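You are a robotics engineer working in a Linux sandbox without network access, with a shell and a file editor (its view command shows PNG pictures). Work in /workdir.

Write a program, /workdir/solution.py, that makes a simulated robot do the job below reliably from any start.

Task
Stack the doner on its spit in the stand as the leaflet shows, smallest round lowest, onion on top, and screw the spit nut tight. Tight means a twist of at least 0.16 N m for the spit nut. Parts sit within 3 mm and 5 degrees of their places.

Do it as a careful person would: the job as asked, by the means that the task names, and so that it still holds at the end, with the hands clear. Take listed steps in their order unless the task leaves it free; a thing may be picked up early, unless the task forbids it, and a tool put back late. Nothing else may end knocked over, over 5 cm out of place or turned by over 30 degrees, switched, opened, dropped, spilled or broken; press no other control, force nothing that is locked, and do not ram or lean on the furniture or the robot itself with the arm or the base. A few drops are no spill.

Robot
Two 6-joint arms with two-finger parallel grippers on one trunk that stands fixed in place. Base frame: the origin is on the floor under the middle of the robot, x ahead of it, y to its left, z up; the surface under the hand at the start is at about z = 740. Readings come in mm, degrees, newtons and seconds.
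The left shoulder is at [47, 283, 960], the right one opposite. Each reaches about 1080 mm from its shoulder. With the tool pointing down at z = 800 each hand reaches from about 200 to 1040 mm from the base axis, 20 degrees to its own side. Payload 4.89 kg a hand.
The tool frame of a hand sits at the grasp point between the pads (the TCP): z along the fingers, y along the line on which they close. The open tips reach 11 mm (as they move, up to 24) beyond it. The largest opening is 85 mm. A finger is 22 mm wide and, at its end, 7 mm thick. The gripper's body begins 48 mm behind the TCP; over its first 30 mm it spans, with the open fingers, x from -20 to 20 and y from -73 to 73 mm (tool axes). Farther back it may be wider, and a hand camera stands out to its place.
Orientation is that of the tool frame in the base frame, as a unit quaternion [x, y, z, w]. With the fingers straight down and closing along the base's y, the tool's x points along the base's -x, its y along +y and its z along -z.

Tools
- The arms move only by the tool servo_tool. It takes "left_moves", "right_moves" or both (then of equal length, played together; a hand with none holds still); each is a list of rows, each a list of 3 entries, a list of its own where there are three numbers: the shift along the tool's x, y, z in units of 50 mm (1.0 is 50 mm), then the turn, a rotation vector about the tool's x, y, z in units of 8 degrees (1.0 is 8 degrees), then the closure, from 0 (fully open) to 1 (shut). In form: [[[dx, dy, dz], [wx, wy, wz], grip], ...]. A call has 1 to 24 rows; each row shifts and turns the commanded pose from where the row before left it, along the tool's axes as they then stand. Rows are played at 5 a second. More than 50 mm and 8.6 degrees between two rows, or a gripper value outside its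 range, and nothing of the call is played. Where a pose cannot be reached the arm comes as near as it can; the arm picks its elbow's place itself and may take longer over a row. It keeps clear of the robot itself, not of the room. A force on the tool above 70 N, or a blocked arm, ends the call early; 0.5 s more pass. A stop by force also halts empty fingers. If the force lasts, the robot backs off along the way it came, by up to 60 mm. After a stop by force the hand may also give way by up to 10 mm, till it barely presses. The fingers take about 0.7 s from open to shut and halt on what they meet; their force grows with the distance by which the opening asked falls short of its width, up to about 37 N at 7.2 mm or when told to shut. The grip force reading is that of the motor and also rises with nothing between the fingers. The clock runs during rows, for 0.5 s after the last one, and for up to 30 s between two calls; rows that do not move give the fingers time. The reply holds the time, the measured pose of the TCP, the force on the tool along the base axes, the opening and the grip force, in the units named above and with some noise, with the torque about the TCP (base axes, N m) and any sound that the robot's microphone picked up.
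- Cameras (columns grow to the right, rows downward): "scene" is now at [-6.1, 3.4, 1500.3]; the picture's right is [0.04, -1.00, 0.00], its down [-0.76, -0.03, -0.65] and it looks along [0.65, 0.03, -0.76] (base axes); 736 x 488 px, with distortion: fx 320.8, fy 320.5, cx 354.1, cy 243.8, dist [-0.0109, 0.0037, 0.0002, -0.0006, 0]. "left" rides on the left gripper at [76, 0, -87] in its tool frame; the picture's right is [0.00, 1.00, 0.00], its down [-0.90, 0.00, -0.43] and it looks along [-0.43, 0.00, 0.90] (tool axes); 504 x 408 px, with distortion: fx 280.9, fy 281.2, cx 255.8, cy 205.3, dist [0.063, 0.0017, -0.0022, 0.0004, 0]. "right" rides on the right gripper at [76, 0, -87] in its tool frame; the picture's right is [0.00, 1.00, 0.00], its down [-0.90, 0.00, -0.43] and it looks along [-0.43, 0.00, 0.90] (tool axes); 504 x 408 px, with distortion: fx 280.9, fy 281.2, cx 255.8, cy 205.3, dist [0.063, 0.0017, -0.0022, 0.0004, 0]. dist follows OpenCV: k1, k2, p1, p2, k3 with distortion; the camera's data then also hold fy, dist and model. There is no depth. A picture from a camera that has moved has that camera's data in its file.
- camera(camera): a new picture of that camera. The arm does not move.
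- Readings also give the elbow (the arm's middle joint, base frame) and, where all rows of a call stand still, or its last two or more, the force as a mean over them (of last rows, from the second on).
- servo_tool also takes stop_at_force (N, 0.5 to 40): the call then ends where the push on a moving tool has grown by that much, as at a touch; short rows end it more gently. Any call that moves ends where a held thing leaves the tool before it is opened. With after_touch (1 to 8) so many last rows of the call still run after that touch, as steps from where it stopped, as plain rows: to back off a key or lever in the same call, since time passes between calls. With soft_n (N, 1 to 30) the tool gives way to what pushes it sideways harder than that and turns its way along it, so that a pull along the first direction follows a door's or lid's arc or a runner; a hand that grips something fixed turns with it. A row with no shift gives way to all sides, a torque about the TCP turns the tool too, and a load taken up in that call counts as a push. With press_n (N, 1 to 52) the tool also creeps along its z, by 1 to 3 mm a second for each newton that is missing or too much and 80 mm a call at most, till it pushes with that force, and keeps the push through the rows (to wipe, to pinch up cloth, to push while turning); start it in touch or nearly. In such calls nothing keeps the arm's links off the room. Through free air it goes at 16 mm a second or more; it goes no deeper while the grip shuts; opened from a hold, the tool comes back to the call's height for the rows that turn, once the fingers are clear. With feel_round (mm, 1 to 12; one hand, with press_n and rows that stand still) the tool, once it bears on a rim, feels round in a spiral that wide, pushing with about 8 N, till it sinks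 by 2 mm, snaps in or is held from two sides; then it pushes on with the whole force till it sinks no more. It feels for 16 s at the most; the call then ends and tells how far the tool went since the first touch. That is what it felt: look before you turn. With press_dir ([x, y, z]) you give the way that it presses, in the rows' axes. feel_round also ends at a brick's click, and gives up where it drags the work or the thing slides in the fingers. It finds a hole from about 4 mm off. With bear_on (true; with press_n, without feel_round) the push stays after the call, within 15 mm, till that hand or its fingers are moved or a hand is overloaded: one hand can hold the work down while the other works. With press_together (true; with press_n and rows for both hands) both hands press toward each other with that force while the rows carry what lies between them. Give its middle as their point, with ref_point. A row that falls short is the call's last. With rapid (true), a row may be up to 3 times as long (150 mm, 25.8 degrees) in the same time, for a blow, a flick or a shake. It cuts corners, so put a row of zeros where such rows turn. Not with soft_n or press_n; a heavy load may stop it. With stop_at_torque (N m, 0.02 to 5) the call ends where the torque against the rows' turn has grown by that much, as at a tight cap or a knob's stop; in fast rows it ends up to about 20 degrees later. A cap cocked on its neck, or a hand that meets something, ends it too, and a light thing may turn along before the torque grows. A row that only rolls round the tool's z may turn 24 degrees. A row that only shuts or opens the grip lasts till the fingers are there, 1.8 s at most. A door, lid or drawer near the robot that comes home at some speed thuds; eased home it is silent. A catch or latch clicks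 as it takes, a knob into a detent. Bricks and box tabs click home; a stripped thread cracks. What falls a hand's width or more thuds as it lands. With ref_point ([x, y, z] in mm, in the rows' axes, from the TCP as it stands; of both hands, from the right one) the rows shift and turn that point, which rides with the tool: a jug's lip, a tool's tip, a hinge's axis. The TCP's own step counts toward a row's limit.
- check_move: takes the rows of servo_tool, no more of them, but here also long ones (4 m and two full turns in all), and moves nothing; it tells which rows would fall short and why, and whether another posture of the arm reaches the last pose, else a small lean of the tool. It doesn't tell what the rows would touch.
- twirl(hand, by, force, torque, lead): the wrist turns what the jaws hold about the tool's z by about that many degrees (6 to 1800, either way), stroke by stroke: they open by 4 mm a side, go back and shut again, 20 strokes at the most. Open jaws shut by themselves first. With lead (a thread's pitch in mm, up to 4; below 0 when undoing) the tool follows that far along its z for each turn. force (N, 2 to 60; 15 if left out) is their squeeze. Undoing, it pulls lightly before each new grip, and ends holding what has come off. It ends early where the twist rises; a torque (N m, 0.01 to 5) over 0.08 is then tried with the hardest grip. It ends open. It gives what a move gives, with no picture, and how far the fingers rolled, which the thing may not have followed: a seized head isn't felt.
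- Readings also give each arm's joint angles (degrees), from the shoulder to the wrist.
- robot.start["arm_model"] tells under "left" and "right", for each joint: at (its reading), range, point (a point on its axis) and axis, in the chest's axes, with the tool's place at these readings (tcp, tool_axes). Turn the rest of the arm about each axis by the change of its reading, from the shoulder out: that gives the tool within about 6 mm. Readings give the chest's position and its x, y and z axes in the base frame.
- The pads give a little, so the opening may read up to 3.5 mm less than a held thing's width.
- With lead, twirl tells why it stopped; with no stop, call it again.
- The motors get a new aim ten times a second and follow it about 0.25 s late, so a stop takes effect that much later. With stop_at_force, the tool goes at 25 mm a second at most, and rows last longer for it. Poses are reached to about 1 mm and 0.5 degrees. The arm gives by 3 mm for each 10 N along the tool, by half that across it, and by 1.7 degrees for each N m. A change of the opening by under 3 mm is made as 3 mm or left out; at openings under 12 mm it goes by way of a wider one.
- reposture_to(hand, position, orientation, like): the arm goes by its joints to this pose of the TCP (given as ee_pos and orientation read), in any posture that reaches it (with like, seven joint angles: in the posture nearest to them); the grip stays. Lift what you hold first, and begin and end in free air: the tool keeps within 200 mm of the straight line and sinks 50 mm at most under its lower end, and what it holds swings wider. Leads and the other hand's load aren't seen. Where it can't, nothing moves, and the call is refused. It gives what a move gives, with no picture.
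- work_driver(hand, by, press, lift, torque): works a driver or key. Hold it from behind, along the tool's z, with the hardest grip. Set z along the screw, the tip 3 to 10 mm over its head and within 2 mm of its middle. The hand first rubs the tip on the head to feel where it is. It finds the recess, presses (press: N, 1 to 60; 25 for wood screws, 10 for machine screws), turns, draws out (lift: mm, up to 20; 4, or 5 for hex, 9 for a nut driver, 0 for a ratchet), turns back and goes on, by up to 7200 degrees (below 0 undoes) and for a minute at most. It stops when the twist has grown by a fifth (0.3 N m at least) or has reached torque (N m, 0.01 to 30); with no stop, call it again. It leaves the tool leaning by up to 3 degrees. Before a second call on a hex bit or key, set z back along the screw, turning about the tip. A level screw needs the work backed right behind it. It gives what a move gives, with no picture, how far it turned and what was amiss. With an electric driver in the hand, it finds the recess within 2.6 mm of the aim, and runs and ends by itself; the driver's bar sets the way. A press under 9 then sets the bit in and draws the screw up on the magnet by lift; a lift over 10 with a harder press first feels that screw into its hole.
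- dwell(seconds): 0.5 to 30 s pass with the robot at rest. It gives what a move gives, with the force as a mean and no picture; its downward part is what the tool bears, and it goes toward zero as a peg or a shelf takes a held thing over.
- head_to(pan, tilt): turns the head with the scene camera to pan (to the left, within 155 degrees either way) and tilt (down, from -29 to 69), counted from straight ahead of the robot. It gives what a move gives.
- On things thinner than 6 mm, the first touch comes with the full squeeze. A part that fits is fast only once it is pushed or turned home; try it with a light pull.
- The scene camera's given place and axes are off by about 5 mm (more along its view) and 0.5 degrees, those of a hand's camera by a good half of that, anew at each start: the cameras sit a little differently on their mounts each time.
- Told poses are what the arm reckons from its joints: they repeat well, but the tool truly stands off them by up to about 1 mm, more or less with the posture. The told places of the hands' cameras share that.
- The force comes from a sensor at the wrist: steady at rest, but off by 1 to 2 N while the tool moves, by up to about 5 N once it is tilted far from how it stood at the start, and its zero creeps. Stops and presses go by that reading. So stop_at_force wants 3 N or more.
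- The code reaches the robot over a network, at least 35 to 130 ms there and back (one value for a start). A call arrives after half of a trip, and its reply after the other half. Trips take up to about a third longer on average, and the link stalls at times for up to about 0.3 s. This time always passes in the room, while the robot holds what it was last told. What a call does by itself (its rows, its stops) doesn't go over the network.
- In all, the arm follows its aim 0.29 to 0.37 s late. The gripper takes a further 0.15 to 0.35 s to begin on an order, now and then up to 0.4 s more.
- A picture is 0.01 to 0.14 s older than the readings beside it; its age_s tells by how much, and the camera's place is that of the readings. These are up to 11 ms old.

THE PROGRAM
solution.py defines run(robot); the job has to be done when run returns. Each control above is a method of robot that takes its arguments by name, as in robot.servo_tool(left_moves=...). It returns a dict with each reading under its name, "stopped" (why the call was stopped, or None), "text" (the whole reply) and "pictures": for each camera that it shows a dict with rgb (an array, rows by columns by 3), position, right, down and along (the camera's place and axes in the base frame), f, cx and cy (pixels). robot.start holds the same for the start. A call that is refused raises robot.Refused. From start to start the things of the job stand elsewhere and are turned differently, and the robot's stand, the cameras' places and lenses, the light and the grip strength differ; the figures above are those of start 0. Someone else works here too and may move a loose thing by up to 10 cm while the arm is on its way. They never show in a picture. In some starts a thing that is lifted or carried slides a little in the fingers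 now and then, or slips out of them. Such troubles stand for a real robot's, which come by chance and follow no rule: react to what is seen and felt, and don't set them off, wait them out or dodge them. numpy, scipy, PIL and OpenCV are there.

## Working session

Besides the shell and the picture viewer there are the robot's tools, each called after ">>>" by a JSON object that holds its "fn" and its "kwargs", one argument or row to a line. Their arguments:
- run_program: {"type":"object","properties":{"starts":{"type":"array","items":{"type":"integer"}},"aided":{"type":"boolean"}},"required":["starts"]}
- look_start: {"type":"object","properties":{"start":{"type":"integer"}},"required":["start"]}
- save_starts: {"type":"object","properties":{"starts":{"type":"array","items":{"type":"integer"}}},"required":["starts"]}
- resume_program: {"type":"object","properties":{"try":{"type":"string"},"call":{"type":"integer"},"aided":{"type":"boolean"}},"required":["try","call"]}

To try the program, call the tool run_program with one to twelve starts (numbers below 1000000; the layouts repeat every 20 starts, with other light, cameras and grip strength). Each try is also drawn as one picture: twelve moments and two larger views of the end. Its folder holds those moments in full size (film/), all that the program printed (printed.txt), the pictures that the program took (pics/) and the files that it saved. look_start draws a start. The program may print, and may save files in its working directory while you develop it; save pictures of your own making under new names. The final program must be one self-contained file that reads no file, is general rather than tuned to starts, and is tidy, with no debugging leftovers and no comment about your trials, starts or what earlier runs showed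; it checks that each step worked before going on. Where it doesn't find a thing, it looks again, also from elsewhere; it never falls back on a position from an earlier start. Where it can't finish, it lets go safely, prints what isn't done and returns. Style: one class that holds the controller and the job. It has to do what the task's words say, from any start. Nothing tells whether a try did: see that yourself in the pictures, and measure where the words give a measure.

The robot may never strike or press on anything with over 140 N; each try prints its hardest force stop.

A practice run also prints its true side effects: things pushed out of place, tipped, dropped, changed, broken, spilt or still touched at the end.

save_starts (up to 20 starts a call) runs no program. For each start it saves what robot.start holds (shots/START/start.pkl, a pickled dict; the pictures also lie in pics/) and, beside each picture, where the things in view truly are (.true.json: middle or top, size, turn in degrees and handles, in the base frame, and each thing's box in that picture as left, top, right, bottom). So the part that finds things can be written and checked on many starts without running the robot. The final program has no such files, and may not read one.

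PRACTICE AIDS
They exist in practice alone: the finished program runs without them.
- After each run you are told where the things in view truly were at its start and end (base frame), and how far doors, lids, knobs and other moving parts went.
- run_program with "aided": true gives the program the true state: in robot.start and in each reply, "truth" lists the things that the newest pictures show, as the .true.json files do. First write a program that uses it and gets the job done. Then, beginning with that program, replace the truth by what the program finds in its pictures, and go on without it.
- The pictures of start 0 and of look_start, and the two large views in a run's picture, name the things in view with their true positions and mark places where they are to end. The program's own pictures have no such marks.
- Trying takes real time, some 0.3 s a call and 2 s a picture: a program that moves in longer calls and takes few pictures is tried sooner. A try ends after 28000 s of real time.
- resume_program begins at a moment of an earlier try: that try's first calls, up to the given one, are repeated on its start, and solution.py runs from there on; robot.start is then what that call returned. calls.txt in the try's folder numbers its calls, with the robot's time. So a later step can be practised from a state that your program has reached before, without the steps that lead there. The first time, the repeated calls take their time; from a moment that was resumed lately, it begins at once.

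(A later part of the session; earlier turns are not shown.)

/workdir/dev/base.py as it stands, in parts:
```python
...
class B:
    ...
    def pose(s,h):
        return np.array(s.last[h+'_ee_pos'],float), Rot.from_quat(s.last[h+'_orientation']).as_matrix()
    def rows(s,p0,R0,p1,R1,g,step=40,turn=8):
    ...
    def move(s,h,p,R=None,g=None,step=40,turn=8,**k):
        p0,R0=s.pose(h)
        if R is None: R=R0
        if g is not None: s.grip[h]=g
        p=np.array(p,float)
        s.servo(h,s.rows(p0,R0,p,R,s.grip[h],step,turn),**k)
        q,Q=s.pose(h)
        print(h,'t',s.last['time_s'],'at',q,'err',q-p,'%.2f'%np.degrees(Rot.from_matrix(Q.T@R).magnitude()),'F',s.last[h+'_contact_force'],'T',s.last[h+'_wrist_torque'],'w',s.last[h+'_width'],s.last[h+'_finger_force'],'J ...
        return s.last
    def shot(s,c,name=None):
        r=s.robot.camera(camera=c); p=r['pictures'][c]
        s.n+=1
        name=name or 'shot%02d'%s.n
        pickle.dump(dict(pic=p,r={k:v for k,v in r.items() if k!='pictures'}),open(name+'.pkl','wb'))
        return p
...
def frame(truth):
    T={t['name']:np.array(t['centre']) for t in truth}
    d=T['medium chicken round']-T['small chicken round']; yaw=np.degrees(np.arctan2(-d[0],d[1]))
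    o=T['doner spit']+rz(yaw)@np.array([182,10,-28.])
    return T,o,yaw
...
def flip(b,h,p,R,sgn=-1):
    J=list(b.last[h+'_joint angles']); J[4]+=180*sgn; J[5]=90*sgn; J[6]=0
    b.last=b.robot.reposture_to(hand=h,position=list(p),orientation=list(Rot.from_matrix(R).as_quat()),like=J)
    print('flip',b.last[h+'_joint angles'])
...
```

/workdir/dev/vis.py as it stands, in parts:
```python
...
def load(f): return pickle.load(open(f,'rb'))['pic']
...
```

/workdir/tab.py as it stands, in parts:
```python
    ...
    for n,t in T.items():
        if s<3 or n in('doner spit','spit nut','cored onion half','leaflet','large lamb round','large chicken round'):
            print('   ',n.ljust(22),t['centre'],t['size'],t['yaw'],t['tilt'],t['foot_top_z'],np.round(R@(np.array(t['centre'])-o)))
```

View /workdir/v/a.png

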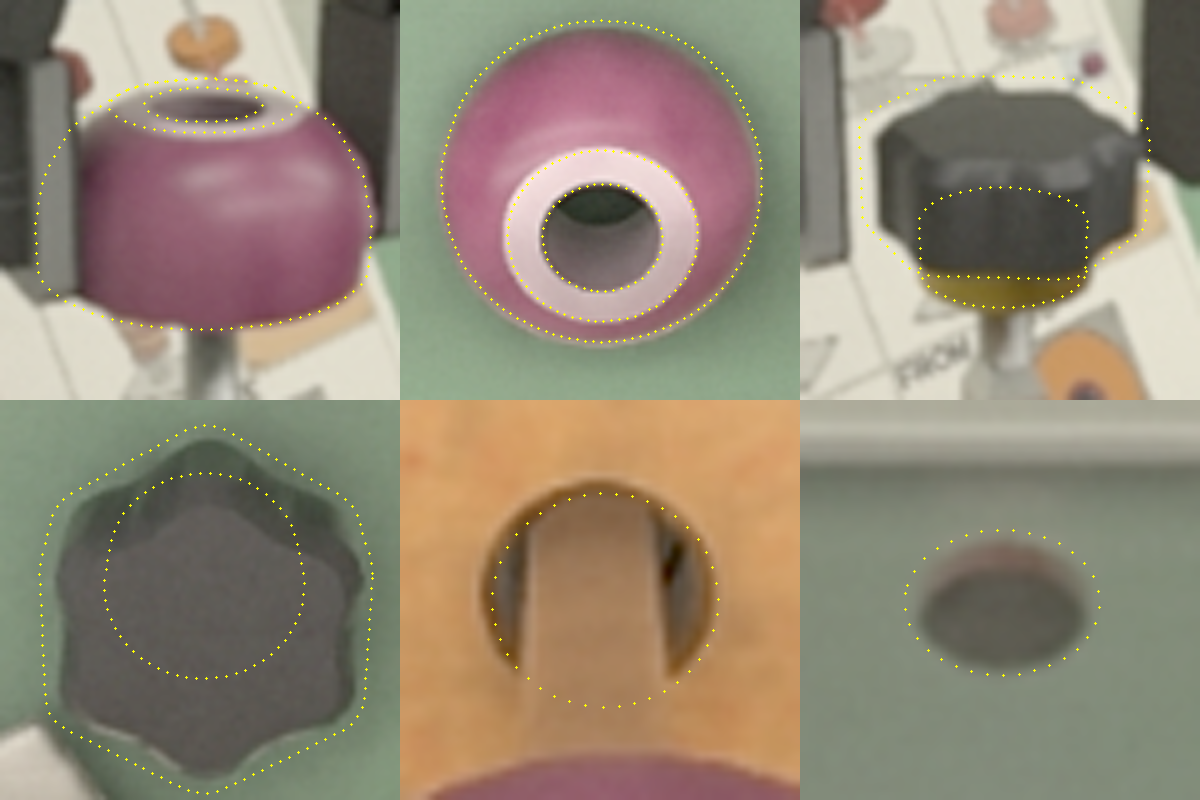

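```bash
cd /workdir/dev; cat > p1.py <<'E'
"""Stacks a doner on its spit as the leaflet shows and screws the spit nut tight.

Lengths are in mm, angles in degrees, forces in N. The stand's frame has its origin on the table
under the socket. A part's own z axis points up once it is on the spit.
"""
from types import SimpleNamespace

import cv2
import numpy as np
from scipy.optimize import least_squares
from scipy.spatial.transform import Rotation

SIDE = {"left": 1, "right": -1}
OTHER = {"left": "right", "right": "left"}
X, Y, Z = np.eye(3)
DOWN = np.diag([-1.0, 1.0, -1.0])
OPEN = 85.0
CAMERA_AT = np.array([76.0, 0.0, -87.0])
CAMERA_ALONG = np.array([-0.43, 0.0, 0.903])

TABLE = 740.0
TRAVEL = 300.0              # heights from here on count from the table
STAND_HALF, STAND_TOP = 79.4, 6.0
SOCKET_TOP, SOCKET_FLOOR = 48.0, 8.0
SPIT_LENGTH, COLLAR = 234.0, (48.0, 56.0)
SPIT_TIP = SOCKET_FLOOR + SPIT_LENGTH
SPIT_ON_REST = 28.0
RACK_FLOOR, SLOT_PITCH = 5.0, 62.0
ROUNDS = (("small lamb", 44), ("small chicken", 50), ("medium lamb", 56),
          ("medium chicken", 62), ("large lamb", 68), ("large chicken", 74))
HUES = {"lamb": (-12, 17), "chicken": (20, 44), "onion": (-55, -12)}
THREAD_PITCH, TIGHT, TWIST = 1.5, 0.16, 0.27


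def turn(vector):
    return Rotation.from_rotvec(np.asarray(vector, float), degrees=True).as_matrix()


def turn_vector(matrix):
    return Rotation.from_matrix(matrix).as_rotvec(degrees=True)


def unit(vector):
    return vector / (np.linalg.norm(vector, axis=-1, keepdims=True) + 1e-12)


def swing(a, b):
    """The shortest turn that takes direction a to direction b."""
    axis = np.cross(a, b)
    return turn(unit(axis) * np.degrees(np.arctan2(np.linalg.norm(axis), a @ b)))


def lean(axis):
    return np.degrees(np.arccos(np.clip(axis[2], -1, 1)))


def box(low, high):
    return np.array([[x, y, z] for x in (low[0], high[0]) for y in (low[1], high[1])
                     for z in (low[2], high[2])], float)


def lathe(*profile):
    a = np.linspace(0, 2 * np.pi, 72, endpoint=False)
    return np.concatenate([np.c_[r * np.cos(a), r * np.sin(a), np.full(len(a), z)] for r, z in profile])


def grid(*spans):
    """All combinations of offsets, each span given as (reach, step) or 0."""
    axes = [np.arange(-s[0], s[0] + 1e-6, s[1]) if s else [0.0] for s in spans]
    return np.stack(np.meshgrid(*axes, indexing="ij"), -1).reshape(-1, len(spans))


def make_part(name, colour, solids, radius, height, width, marks=()):
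    """A part as convex solids about its middle; width is what the fingers close on."""
    return SimpleNamespace(name=name, colour=colour, solids=solids, marks=list(marks), radius=radius,
                           height=height, width=width, at=np.zeros(3), axes=np.eye(3))


def make_parts():
    """The parts in the leaflet's order."""
    bar = np.r_[box((-4.5, -4.5, 0), (4.5, 4.5, 208)), box((-6, -6, 1.5), (6, 6, 202))]
    collar = lathe((18, COLLAR[0]), (18, COLLAR[1]))
    thread = lathe((4.8, 208), (4.8, 232.5), (3.5, SPIT_LENGTH))
    spit = make_part("spit", None, [s - Z * SPIT_LENGTH / 2 for s in (bar, collar, thread)], 18, SPIT_LENGTH, 12)
    plate = make_part("plate", None, [lathe((50, -2), (50, 2))], 50, 4, 4)
    rounds = [make_part(name + " round", name.split()[1], [lathe((r - 1, -11), (r, -9), (r, 9), (r - 1, 11))],
                        r, 22, 22) for name, r in ROUNDS]
    onion = make_part("onion", "onion", [lathe((26.7, -13), (26.4, -6), (24.6, 1), (20.6, 8), (14.8, 13))],
                      27, 26, 54, marks=[lathe((14.6, 13)), lathe((9.2, 13))])
    lobes = np.radians([a + b for a in range(0, 360, 60) for b in (-7, 0, 7)])
    knob = np.array([[r * np.cos(a), r * np.sin(a), z] for a in lobes for r, z in ((20.7, -5), (20.7, 11), (19, 13.7))])
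    nut = make_part("nut", "black", [knob, lathe((14, -13.7), (14, -5))], 21, 27.4, 42)
    return [spit, plate, *rounds, onion, nut]


def finger_solids(width):
    """The gripper's fingers and palm at an opening, as convex solids in the tool frame."""
    angle = np.arcsin((width / 2 - 5.7) / 57.5)
    drop, crank = 57.5 * np.cos(angle) - 77.5, np.radians(40) - angle
    knuckle = (37 + 31.7 * np.cos(crank - 0.12), -83.5 + 31.7 * np.sin(crank - 0.12))
    half = width / 2
    pad = [(11, half, drop + 44.5), (11, half + 7.5, drop + 44.5), (11, half + 15, drop + 14),
           (11, half + 15, drop), (11, half, drop)]
    link = [(14, half + 2, drop + 6), (14, half + 31, drop - 2), (14, *knuckle), (19, 8, -72)]
    solids = [box((-17, -38, -90), (17, 38, -48))]
    for shape in (pad, link):
        for side in (-1, 1):
            solids.append(np.array([(s * x, side * y, z) for x, y, z in shape for s in (-1, 1)]))
    return solids


class DonerJob:
    def __init__(self, robot):
        self.robot = robot
        self.now = robot.start
        self.aim = {hand: self.pose(hand) for hand in SIDE}
        self.opening = dict.fromkeys(SIDE, OPEN)
        self.flipped = dict.fromkeys(SIDE, False)
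        self.held = dict.fromkeys(SIDE)
        self.mount = {camera: np.zeros(6) for camera in ("scene", *SIDE)}
        self.white = {camera: np.ones(3) for camera in self.mount}
        self.parts = make_parts()
        self.spit, self.plate, *self.rounds, self.onion, self.nut = self.parts
        self.done = []
        self.origin, self.yaw = np.array([0, 0, TABLE]), 0.0
        self.fixtures = []

    # ------------------------------------------------------------------ moving

    def pose(self, hand):
        return (np.array(self.now[hand + "_ee_pos"], float),
                Rotation.from_quat(self.now[hand + "_orientation"]).as_matrix())

    def at(self, x, y, z):
        """A point of the stand's frame in the base frame."""
        return self.origin + turn(Z * self.yaw) @ np.array([x, y, z], float)

    def tool(self, heading, pitch, roll=0):
        """Fingers pitched up from straight down toward a heading of the stand's frame."""
        return turn(Z * (self.yaw + heading)) @ turn(-Y * pitch) @ DOWN @ turn(Z * roll)

    def play(self, hand, rows, **options):
        """Plays (shift, turn) rows and keeps track of the commanded pose. Tells whether they were stopped."""
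        closure = float(np.clip(1 - self.opening[hand] / OPEN, 0, 1))
        for first in range(0, len(rows), 24):
            batch = rows[first:first + 24]
            moves = [[(shift / 50).tolist(), (spin / 8).tolist(), closure] for shift, spin in batch]
            self.now = self.robot.servo_tool(**{hand + "_moves": moves}, **options)
            at, axes = self.aim[hand]
            for shift, spin in batch:
                at, axes = at + axes @ shift, axes @ turn(spin)
            true_at, true_axes = self.pose(hand)
            trust = 1.0 if self.now["stopped"] or np.linalg.norm(true_at - at) > 6 else 0.25
            self.aim[hand] = (at + trust * (true_at - at), axes @ turn(trust * turn_vector(axes.T @ true_axes)))
            if self.held[hand] and not self.holds(hand):
                part, self.held[hand] = self.held[hand], None
                raise InterruptedError(f"the {part.name} slipped out of the fingers")
            if self.now["stopped"]:
                return True
        return False

    def rest(self, hand, rows=1):
        self.play(hand, [(np.zeros(3), np.zeros(3))] * rows)

    def move(self, hand, *goals, step=45, settle=False, **options):
        """Goes through (position, axes) goals in straight lines, never winding the wrist past its stop."""
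        home = self.tool(0, 60, 180) if self.flipped[hand] else self.tool(0, 0)

        def split(axes):
            tilt = swing(home[:, 2], axes[:, 2])
            return np.r_[turn_vector(tilt), turn_vector((tilt @ home).T @ axes)[2]]

        rows, (at, axes) = [], self.aim[hand]
        for goal, goal_axes in goals:
            start, a, b = at, split(axes), split(goal_axes)
            count = int(max(np.linalg.norm(goal - at) / step, np.linalg.norm(turn_vector(axes.T @ goal_axes)) / 8.4))
            for count in range(count + 1, count + 60):
                shares = np.linspace(0, 1, count + 1)[:, None]
                path = [turn(c[:3]) @ home @ turn(Z * c[3]) for c in a + shares * (b - a)]
                spins = [turn_vector(p.T @ q) for p, q in zip(path, path[1:])]
                if np.linalg.norm(spins, axis=1).max() < 8.5:
                    break
            rows += [(p.T @ (goal - start) / count, spin) for p, spin in zip(path, spins)]
            at, axes = goal, goal_axes
        if settle:
            rows.append((np.zeros(3), np.zeros(3)))
        stopped = self.play(hand, rows, **options)
        if not options and (stopped or np.linalg.norm(self.pose(hand)[0] - at) > 8):
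            raise RuntimeError(f"the {hand} hand did not get to its goal: {self.now['stopped'] or 'out of reach'}")
        return stopped

    def shift(self, hand, by, **options):
        at, axes = self.aim[hand]
        return self.move(hand, (at + by, axes), **options)

    def grip(self, hand, opening):
        self.opening[hand] = opening
        self.rest(hand)
        for _ in range(3):
            before = self.now[hand + "_width"]
            if abs(before - opening) < 1.5:
                break
            self.rest(hand)
            if abs(self.now[hand + "_width"] - before) < 0.3:
                break

    def holds(self, hand):
        width = self.now[hand + "_width"]
        return width > max(self.opening[hand] + 1.2, 2.0) and self.now[hand + "_finger_force"] > 2

    def let_go(self, hand, opening):
        self.held[hand] = None
        self.grip(hand, opening)

    def waiting_pose(self, hand, flipped):
        return self.at(-170, SIDE[hand] * 380, TRAVEL + 20), self.tool(0, 55, 180) if flipped else self.tool(0, 0)

    def rise(self, hand):
        """The pose straight above the hand from which it travels clear of everything."""
        at, axes = self.aim[hand]
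        return np.r_[at[:2], max(at[2], TABLE + TRAVEL)], axes

    def park(self, hand):
        self.move(hand, self.rise(hand), self.waiting_pose(hand, self.flipped[hand]))

    def set_wrist(self, hand, flipped):
        """Parks the hand. Flipped, the wrist rides above the tool, so that it can be level just over the table."""
        self.park(hand)
        if self.flipped[hand] != flipped:
            at, axes = self.waiting_pose(hand, flipped)
            like = list(self.now[hand + "_joint angles"])
            like[4:] = (-10, -90, 0) if flipped else (100, 90, 0)
            self.now = self.robot.reposture_to(hand=hand, position=at.tolist(), like=like,
                                               orientation=Rotation.from_matrix(axes).as_quat().tolist())
            self.aim[hand] = self.pose(hand)
            self.flipped[hand] = self.now[hand + "_joint angles"][5] < 0
            if self.flipped[hand] != flipped:
                raise RuntimeError(f"the {hand} wrist did not turn over")

    # ------------------------------------------------------------------ seeing

    def look(self, camera):
        self.now = self.robot.camera(camera=camera)
        return self.make_view(camera, self.now)

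    def look_at(self, hand, target, axes, distance, *via):
        """Takes a picture with the target in the middle, at the given distance from the camera."""
        self.move(hand, *via, (target - axes @ (CAMERA_AT + distance * CAMERA_ALONG), axes), settle=True)
        return self.look(hand)

    def make_view(self, camera, reply):
        shot = reply["pictures"][camera]
        view = SimpleNamespace(
            camera=camera, rgb=cv2.GaussianBlur((shot["rgb"] * self.white[camera]).astype(np.float32), (0, 0), 0.7),
            told=(np.array(shot["position"], float), np.array([shot["right"], shot["down"], shot["along"]], float)),
            focal=np.array([shot["f"], shot.get("fy", shot["f"])]), centre=np.array([shot["cx"], shot["cy"]]),
            dist=np.array(shot.get("dist", np.zeros(5)), float), masks={})
        self.remount(view, self.mount[camera])
        view.hidden = np.zeros(view.rgb.shape[:2], np.uint8)
        for hand in SIDE:
            at = np.array(reply[hand + "_ee_pos"])
            axes = Rotation.from_quat(reply[hand + "_orientation"]).as_matrix()
            solids = finger_solids(reply[hand + "_width"])
            if hand != camera:
                solids += [lathe((42, -80), (42, -290)), box((40, -24, -125), (102, 24, -75))]
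            for solid in solids:
                points = solid @ axes.T + at
                if ((points - view.at) @ view.axes[2]).min() > 5:
                    view.hidden |= self.paint(view, [points])
        view.hidden = cv2.dilate(view.hidden, np.ones((5, 5), np.uint8))
        view.hidden[[0, 1, 2, -3, -2, -1]] = view.hidden[:, [0, 1, 2, -3, -2, -1]] = 1
        return view

    @staticmethod
    def remount(view, mount):
        """Corrects the camera's told place by a shift and a turn in its own axes."""
        view.at, view.axes = view.told[0] + mount[:3] @ view.told[1], turn(mount[3:]).T @ view.told[1]

    @staticmethod
    def project(view, points):
        c = (points - view.at) @ view.axes.T
        x, y = np.moveaxis(c[..., :2] / np.maximum(c[..., 2:], 1), -1, 0)
        k1, k2, p1, p2, k3 = view.dist
        r = np.minimum(x * x + y * y, 3)
        k = 1 + r * (k1 + r * (k2 + r * k3))
        return np.stack([x * k + 2 * p1 * x * y + p2 * (r + 2 * x * x),
                         y * k + p1 * (r + 2 * y * y) + 2 * p2 * x * y], -1) * view.focal + view.centre

    @staticmethod
    def on_level(view, pixels, height):
        """Where the rays of these pixels meet the level at that height over the table."""
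        ideal = (np.array(pixels, float).reshape(-1, 1, 2) - view.centre) / view.focal
        ideal = cv2.undistortPoints(ideal, np.eye(3), view.dist).reshape(-1, 2)
        rays = np.c_[ideal, np.ones(len(ideal))] @ view.axes
        return view.at + rays * ((TABLE + height - view.at[2]) / np.minimum(rays[:, 2:], -1e-3))

    @staticmethod
    def sample(image, pixels, outside=0):
        rows, columns = image.shape[:2]
        u, v = np.moveaxis(np.rint(pixels).astype(int), -1, 0)
        values = image[np.clip(v, 0, rows - 1), np.clip(u, 0, columns - 1)]
        values[(u < 0) | (u >= columns) | (v < 0) | (v >= rows)] = outside
        return values

    def paint(self, view, solids):
        """The pixels that convex solids, given in the base frame, cover."""
        image = np.zeros(view.rgb.shape[:2], np.uint8)
        for points in solids:
            pixels = np.clip(self.project(view, points), -2000, 2000).astype(np.float32)
            cv2.fillConvexPoly(image, np.rint(cv2.convexHull(pixels) * 16).astype(np.int32), 1, shift=4)
        return image

    def cover(self, view, part):
        return self.paint(view, [solid @ part.axes.T + part.at for solid in part.solids])

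    @staticmethod
    def mask(view, colour):
        """The pixels of a colour: that of a part, green for the table or grey for metal and paper."""
        if colour not in view.masks:
            hue, saturation, value = cv2.split(cv2.cvtColor(view.rgb, cv2.COLOR_RGB2HSV))
            green = (hue > 75) & (hue < 170) & (saturation > 0.15)
            light = np.median(value[green]) if green.any() else value.mean()
            if colour == "green":
                found = green
            elif colour == "grey":
                found = ~green & (saturation < 0.3) & (value > 0.6 * light)
            elif colour == "black":
                found = ~green & (saturation < 0.4) & (value < 0.8 * light)
            else:
                low, high = HUES[colour]
                found = ((hue - low) % 360 < high - low) & (saturation > 0.36) & (value > 0.2 * light)
            view.masks[colour] = cv2.morphologyEx(found.astype(np.uint8), cv2.MORPH_CLOSE, np.ones((3, 3), np.uint8))
        return view.masks[colour]

    def outline(self, view, part):
        """Visible points of a part's outline: in its own frame, as pixels, and their outward normals."""
        found = []
        for index, solid in enumerate(part.solids + part.marks):
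            placed = solid @ part.axes.T + part.at
            c = (placed - view.at) @ view.axes.T
            ring = cv2.convexHull((1000 * c[:, :2] / np.maximum(c[:, 2:], 1)).astype(np.float32), returnPoints=False)[:, 0]
            start, side = solid[ring], solid[np.roll(ring, -1)] - solid[ring]
            corners = self.project(view, placed[ring])
            lengths = np.clip(np.linalg.norm(np.roll(corners, -1, 0) - corners, axis=1), 1e-6, 600)
            ends = np.r_[0, np.cumsum(lengths)]
            along = np.arange(0.5, ends[-1], 2.0)
            k = np.searchsorted(ends, along) - 1
            points = start[k] + side[k] * ((along - ends[k]) / lengths[k])[:, None]
            pixels = self.project(view, points @ part.axes.T + part.at)
            ahead = unit(self.project(view, (points + 0.01 * side[k]) @ part.axes.T + part.at) - pixels)
            hidden = view.hidden
            if index < len(part.solids) > 1:
                hidden = hidden | self.paint(view, [s @ part.axes.T + part.at for s in part.solids if s is not solid])
            keep = self.sample(hidden, pixels, 1) == 0
            found.append((points[keep], pixels[keep], np.c_[ahead[:, 1], -ahead[:, 0]][keep]))
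        return [np.concatenate(column) for column in zip(*found)]

    @staticmethod
    def edges(view, pixels, normals, reach):
        """For each pixel, the offset along its normal to the clearest edge nearby, and that edge's strength."""
        if not len(pixels):
            return np.zeros(0), np.zeros(0)
        offsets = np.arange(-reach - 2, reach + 2.01, 0.5)
        taps = (pixels[:, None] + offsets[:, None] * normals[:, None]).astype(np.float32)
        profile = cv2.remap(view.rgb, taps[..., 0], taps[..., 1], cv2.INTER_LINEAR, borderMode=cv2.BORDER_REPLICATE)
        slope, offsets = np.linalg.norm(profile[:, :-4] - profile[:, 4:], axis=2), offsets[2:-2]
        k = np.argmax((slope * np.exp(-0.5 * (offsets / (1.2 * reach)) ** 2))[:, 2:-2], 1) + 2
        each = np.arange(len(k))
        k += (slope[each, k + 1] > slope[each, k]).astype(int) - (slope[each, k - 1] > slope[each, k])
        a, b, c = slope[each, k - 1], slope[each, k], slope[each, k + 1]
        return offsets[k] + 0.5 * np.clip((a - c) / (2 * np.minimum(a - 2 * b + c, -1e-6)), -1, 1), b

    def sweep(self, views, part, frame, offsets):
        """Moves the part to the best of many offsets (shift and turn, in the frame's axes). Gives its score."""
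        ats = part.at + offsets[:, :3] @ frame.T
        turns = Rotation.from_rotvec(offsets[:, 3:] @ frame.T, degrees=True).as_matrix() @ part.axes
        score, count = np.zeros(len(offsets)), 1
        for view in views:
            points, _, normals = (column[::2] for column in self.outline(view, part))
            pixels = self.project(view, points @ turns.transpose(0, 2, 1) + ats[:, None])
            inner, outer = pixels - 1.5 * normals, pixels + 1.5 * normals
            contrast = np.linalg.norm(self.sample(view.rgb, inner) - self.sample(view.rgb, outer), axis=2)
            gain = np.minimum(contrast / 25, 1)
            if part.colour:
                mask = self.mask(view, part.colour)
                gain = 0.4 * gain + 0.6 * (self.sample(mask, inner) > self.sample(mask, outer))
            score += np.where(self.sample(view.hidden, pixels, 1), 0.3, gain).sum(1)
            count += len(points)
        best = np.argmax(score)
        part.at, part.axes = ats[best], turns[best]
        return score[best] / count

    def fit(self, views, part, frame, freedom):
        """Fits the part's outline to the edges. Freedom is the likely error in shift and turn along the
        frame's axes. Gives the share of the outline that lies on an edge."""
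        at, axes, freedom = part.at, part.axes, np.array(freedom, float)
        free = freedom > 0

        def place(values):
            offset = np.zeros(6)
            offset[free] = values * freedom[free]
            part.at, part.axes = at + frame @ offset[:3], turn(frame @ offset[3:]) @ axes

        def misses(values):
            place(values)
            return np.concatenate([((self.project(view, points @ part.axes.T + part.at) - goal) * normals).sum(1)
                                   for view, points, goal, normals in matches] + [values])

        values, share = np.zeros(free.sum()), 0.0
        for reach in (4, 2.5, 2, 2):
            matches, close = [], []
            for view in views:
                points, pixels, normals = self.outline(view, part)
                offset, strength = self.edges(view, pixels, normals, reach)
                clear = strength > 6
                matches.append((view, points[clear], (pixels + offset[:, None] * normals)[clear], normals[clear]))
                close += list(clear & (abs(offset) < 1.2))
            values = least_squares(misses, values, loss="soft_l1", f_scale=0.4, max_nfev=12).x
            place(values)
            share = sum(close) / max(len(close), 20)
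        return share

    def blobs(self, view, colour, least=25):
        """Each patch of a colour as its pixels and their middle."""
        mask = cv2.morphologyEx(self.mask(view, colour) & (1 - view.hidden), cv2.MORPH_OPEN, np.ones((3, 3), np.uint8))
        count, labels, stats, middles = cv2.connectedComponentsWithStats(mask)
        return [(labels == i, middles[i]) for i in range(1, count) if stats[i, cv2.CC_STAT_AREA] >= least]

    def overlap(self, view, part, blob):
        cover = (self.cover(view, part) > 0) & (view.hidden == 0)
        return (cover & blob).sum() / max((cover | blob).sum(), 1)

    def find_slab(self, view, height, size, margin, angles, near=None):
        """Finds a grey rectangle with green table all round it. Gives its score, middle and turn."""
        cell, reach = 4.0, 560 if near is None else 200
        middle = self.on_level(view, view.centre, height)[0] if near is None else np.r_[near[:2], TABLE + height]
        spots = grid((reach, cell), (reach, cell), 0).reshape(int(2 * reach / cell) + 1, -1, 3)
        inner = tuple(int(s / cell) | 1 for s in size[::-1])
        gap, outer = (tuple(n + 2 * int(m / cell) for n in inner) for m in (margin, margin + 12))
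        best = (-1.0, middle, 0.0)
        for angle in angles:
            points = spots @ turn(Z * angle).T + middle
            pixels = self.project(view, points)
            grey, green = (self.sample(self.mask(view, c) & (1 - view.hidden), pixels).astype(np.float32)
                           for c in ("grey", "green"))
            ring = cv2.boxFilter(green, -1, outer, normalize=False) - cv2.boxFilter(green, -1, gap, normalize=False)
            score = cv2.blur(grey, inner) * ring / (np.prod(outer) - np.prod(gap))
            score = cv2.GaussianBlur(score, (0, 0), 1)
            peak = np.unravel_index(np.argmax(score), score.shape)
            if score[peak] > best[0]:
                best = (float(score[peak]), points[peak], float(angle))
        return best

E
cat > p2.py <<'E'
    # ------------------------------------------------------------------ finding things

    def scene_views(self):
        """Pictures of the head camera: as it stands, then turned to other sides."""
        yield self.look("scene")
        pan, tilt = self.now["head pan, tilt"]
        for other in (pan - 20, pan + 20, pan):
            self.now = self.robot.head_to(pan=other, tilt=tilt)
            self.now = self.robot.dwell(seconds=0.5)
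            yield self.look("scene")

    def stand_in(self, view, near=None):
        """The stand's base plate as this picture shows it, or None."""
        angles = np.arange(-44, 45, 4) if near is None else self.yaw + np.arange(-4, 5, 2)
        score, at, yaw = self.find_slab(view, STAND_TOP, (150, 150), 8, angles, near)
        stand = make_part("stand", None, [box((-STAND_HALF, -STAND_HALF, 0), (STAND_HALF, STAND_HALF, 0))], 0, 0, 0)
        stand.at, stand.axes = at, turn(Z * yaw)
        self.sweep([view], stand, np.eye(3), grid((6, 2), (6, 2), 0, 0, 0, (3, 1.5)))
        if score < 0.4 or self.fit([view], stand, np.eye(3), (5, 5, 0 if near is None else 4, 0, 0, 3)) < 0.4:
            return None
        if view.camera not in self.balanced:
            colour = np.median(view.rgb[self.cover(view, stand) > 0], axis=0)
            self.white[view.camera] = colour.mean() / colour
            self.balanced.add(view.camera)
        return stand

    def find_stand(self):
        for view in self.scene_views():
            stand = self.stand_in(view)
            if stand:
                self.origin, self.yaw = np.r_[stand.at[:2], TABLE], turn_vector(stand.axes)[2]
                return
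        raise RuntimeError("the stand is not in sight")

    def calibrate(self, hand, attitudes):
        """Views the stand from several sides and solves for its place and for the camera's on its mount."""
        views = []
        for attitude in attitudes:
            via = [] if views else [(self.at(-170, SIDE[hand] * 100, TRAVEL), self.aim[hand][1])]
            view = self.look_at(hand, self.at(0, 0, 0), self.tool(*attitude), 280, *via)
            stand = self.stand_in(view, self.origin)
            if stand:
                views.append((view, stand))
                self.origin, self.yaw = np.r_[stand.at[:2], TABLE], turn_vector(stand.axes)[2]
        if len(views) < 3:
            raise RuntimeError(f"the {hand} camera does not see the stand")
        return self.solve_mount(hand, views)

    def solve_mount(self, hand, views):
        def misses(values):
            out = [values[4:7] / 3, values[7:] / 0.3, [(values[2] - TABLE - STAND_TOP) / 0.2]]
            for view, points, goal, normals in matches:
                self.remount(view, values[4:])
                out.append(((self.project(view, points @ turn(Z * values[3]).T + values[:3]) - goal) * normals).sum(1))
            return np.concatenate(out)

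        values = np.r_[self.at(0, 0, STAND_TOP), self.yaw, np.zeros(6)]
        for _ in range(3):
            matches = []
            for view, stand in views:
                points, pixels, normals = self.outline(view, stand)
                offset, strength = self.edges(view, pixels, normals, 2)
                clear = strength > 10
                matches.append((view, points[clear], (pixels + offset[:, None] * normals)[clear], normals[clear]))
            values = least_squares(misses, values, loss="soft_l1", f_scale=0.4).x
            for view, stand in views:
                stand.at, stand.axes = values[:3], turn(Z * values[3])
        self.mount[hand] = values[4:]
        return np.r_[values[:2], values[3]]

    def find_leaflet(self, view):
        """Enters the leaflet, the largest pale patch behind the stand, as a thing to keep clear of."""
        for blob, _ in sorted(self.blobs(view, "grey", 1500), key=lambda b: -b[0].sum()):
            pass

    def find_rounds(self, view):
        """Matches each patch of meat with the round that would look so, standing in a rack beside the stand."""
        for colour in ("lamb", "chicken"):
            for blob, middle in self.blobs(view, colour, 400):
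                for part in self.rounds:
                    if part.colour != colour:
                        continue
                    guess = SimpleNamespace(**vars(part))
                    guess.at = self.on_level(view, middle, RACK_FLOOR + part.radius)[0]
                    guess.axes = turn(Z * self.yaw) @ turn(X * 90)
                    if abs((guess.at - self.origin) @ turn(Z * self.yaw)[:, 0]) > 130:
                        continue
                    self.sweep([view], guess, turn(Z * self.yaw), grid((12, 2), (6, 1.5), 0, 0, 0, 0))
                    match = self.overlap(view, guess, blob)
                    if match > max(0.7, part.match):
                        self.fit([view], guess, turn(Z * self.yaw), (4, 4, 0, 0, 0, 0))
                        part.at, part.axes, part.match = guess.at, guess.axes, match

    def find_plate(self, views):
        """Tries the free slots next to the rounds for the plate."""
        frame, best = turn(Z * self.yaw), 0.4
        for part in self.rounds:
            for side in (-1, 1):
                guess = SimpleNamespace(**vars(self.plate))
                guess.at = np.r_[(part.at + side * SLOT_PITCH * frame[:, 1])[:2], TABLE + RACK_FLOOR + guess.radius]
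                guess.axes = part.axes
                if min(np.linalg.norm((guess.at - other.at)[:2]) for other in self.rounds) > SLOT_PITCH / 2:
                    score = self.sweep(views, guess, frame, grid((3, 1), (3, 1), 0, 0, 0, 0))
                    if score > best:
                        best, self.plate.at, self.plate.axes, self.plate.match = score, guess.at, guess.axes, score

E
sed -i 's/        self.fixtures = \[\]/        self.fixtures = []\n        self.balanced = set()/; s/at=np.zeros(3), axes=np.eye(3))/at=np.zeros(3), axes=np.eye(3), match=0.0)/' p1.py
cat > off.py <<'E'
import pickle,json,glob,time,sys,os
exec(open('/workdir/dev/p1.py').read()+open('/workdir/dev/p2.py').read())
np.set_printoptions(precision=2, suppress=True, linewidth=200)
def job(start): return DonerJob(SimpleNamespace(start=start))
def truth(s):
    T={}
    for c in ('scene','left','right'):
        for t in json.load(open(f'/workdir/shots/{s}/pics/000_{c}.true.json'))['things']: T[t['name']]=t
    d=np.subtract(T['medium chicken round']['centre'],T['small chicken round']['centre']); yaw=np.degrees(np.arctan2(-d[0],d[1]))
    return T,np.array(T['doner spit']['centre'])+turn(Z*yaw)@[180,9.5,-28],yaw
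def old(j,f,cam):
    d=pickle.load(open(f,'rb')); return j.make_view(cam,dict(d['r'],pictures={cam:d['pic']}))
def overlay(j,view,parts=(),sc=1):
    im=np.clip(view.rgb[...,::-1],0,255).astype(np.uint8); im[view.hidden>0,0]=110
    im=cv2.resize(im,None,fx=sc,fy=sc,interpolation=cv2.INTER_CUBIC)
    for p in parts:
        for q in j.outline(view,p)[1][::2]: cv2.circle(im,tuple(np.rint((q+.5)*sc-.5).astype(int)),1 if sc>1.4 else 0,(0,255,255),-1)
    return im
def sheet(ims,cols,out='/workdir/v/a.png'):
    h=max(i.shape[0] for i in ims);w=max(i.shape[1] for i in ims)
    W=np.zeros((h*((len(ims)+cols-1)//cols),w*cols,3),np.uint8)
    for k,i in enumerate(ims): W[(k//cols)*h:(k//cols)*h+i.shape[0],(k%cols)*w:(k%cols)*w+i.shape[1]]=i
    cv2.imwrite(out,W)
E
cat > t1.py <<'E'
from off import *
for s in range(20):
    st=pickle.load(open(f'../shots/{s}/start.pkl','rb')); j=job(st); T,o,yaw=truth(s); t=time.time()
    v=j.make_view('scene',st); sd=j.stand_in(v)
    if sd is None: print(s,'none',j.find_slab(v,6,(150,150),8,np.arange(-44,45,4))); continue
    v=j.make_view('scene',st)
    sc,at,a=j.find_slab(v,20,(20,200),16,np.arange(-90,90,5))
    print(s,sd.at[:2]-o[:2],round(turn_vector(sd.axes)[2]-yaw,1),j.white['scene'],'spit',round(sc,2),(at-T['doner spit']['centre'])[:2],round(a-yaw),round(time.time()-t,1))
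st=pickle.load(open('../shots/3/start.pkl','rb')); j=job(st); j.origin=np.array([680,10,740.]); R='../runs/004_start3/'
for h in('left','right'):
    vs=[old(j,R+h+'_%s.pkl'%n,h) for n in('cal0','cal1','cal2','cal4','flip')]
    vs=[(v,j.stand_in(v,j.origin)) for v in vs]; print([s is not None for v,s in vs])
    t=time.time();print(j.solve_mount(h,[x for x in vs if x[1]]),j.mount[h],time.time()-t)
vs=[old(j,R+h+'_rack0.pkl',h) for h in('left','right')]; t=time.time()
for v in vs: j.find_rounds(v)
j.find_plate(vs);print(time.time()-t)
for p in j.parts[1:8]: print(p.name,p.at,round(p.match,2))
sheet([overlay(j,v,j.parts[1:8]) for v in vs+[old(j,R+'left_rack1.pkl','left')]],3)
E
python3 t1.py
```

```text
0 [-1.5   2.03] 1.3 [0.98 0.96 1.07] spit 0.9 [-8.52  9.65] -1 0.4
1 [-10.33  -0.76] -0.1 [0.93 0.98 1.12] spit 0.89 [-17.37  10.17] -2 0.4
2 [1.74 5.3 ] -0.2 [0.96 0.97 1.08] spit 0.91 [-4.67 18.82] -1 0.4
3 [-4.22  9.53] 0.3 [0.96 0.97 1.08] spit 0.93 [-8.87 14.49] 0 0.4
4 [-7.46  2.18] -0.3 [0.99 0.97 1.04] spit 0.92 [-11.07   7.69] 1 0.4
5 [-7.98  4.22] 0.1 [0.91 0.96 1.17] spit 0.88 [-11.23  12.79] 0 0.4
6 [ 0.19 -0.41] 0.1 [1.   0.96 1.05] spit 0.91 [-4.75  5.25] 2 0.4
7 [ 0.54 -5.78] 0.0 [0.93 0.96 1.13] spit 0.86 [-2.64  2.39] -3 0.4
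8 [ 9.36 -3.29] -0.8 [0.98 0.96 1.07] spit 0.92 [0.39 5.65] -1 0.4
9 [ 3.51 -3.69] -0.3 [0.93 0.96 1.13] spit 0.88 [-2.58  4.24] 0 0.4
10 [-1.11  0.22] 0.6 [0.94 0.97 1.11] spit 0.92 [-4.11 11.64] -2 0.4
11 [11.24  6.32] 0.6 [0.94 0.95 1.12] spit 0.94 [ 5.49 11.83] -2 0.4
12 [-5.78  3.  ] -0.4 [0.99 0.96 1.06] spit 0.92 [-10.46  14.47] -2 0.4
13 [-10.2    6.42] 0.4 [0.99 0.97 1.04] spit 0.94 [-12.93  15.1 ] -2 0.4
14 [-3.7   4.47] 0.7 [0.99 0.98 1.03] spit 0.9 [614.25 673.27] -75 0.4
15 [  0.94 -10.67] 0.1 [0.93 0.95 1.14] spit 0.89 [-4.72 -2.33] 0 0.4
16 [-19.1   -9.61] -0.4 [0.96 0.96 1.09] spit 0.93 [-20.68   3.73] -3 0.4
17 [19.58  3.22] 0.6 [0.96 0.96 1.09] spit 0.81 [12.84 13.85] 0 0.4
18 [ -6.93 -10.89] -0.2 [0.98 0.96 1.06] spit 0.91 [-11.33   2.76] -3 0.4
19 [4.64 3.49] 0.7 [0.93 0.96 1.13] spit 0.94 [ 0.12 10.58] 1 0.4Traceback (most recent call last):
  File "/workdir/dev/t1.py", line 11, in <module>
    vs=[old(j,R+h+'_%s.pkl'%n,h) for n in('cal0','cal1','cal2','cal4','flip')]
        ~~~^^^^^^^^^^^^^^^^^^^^^
  File "/workdir/dev/off.py", line 12, in old
    d=pickle.load(open(f,'rb')); return j.make_view(cam,dict(d['r'],pictures={cam:d['pic']}))
                                        ~~~~~~~~~~~^^^^^^^^^^^^^^^^^^^^^^^^^^^^^^^^^^^^^^^^^^
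  File "<string>", line 262, in make_view
KeyError: 'left_ee_pos'
```

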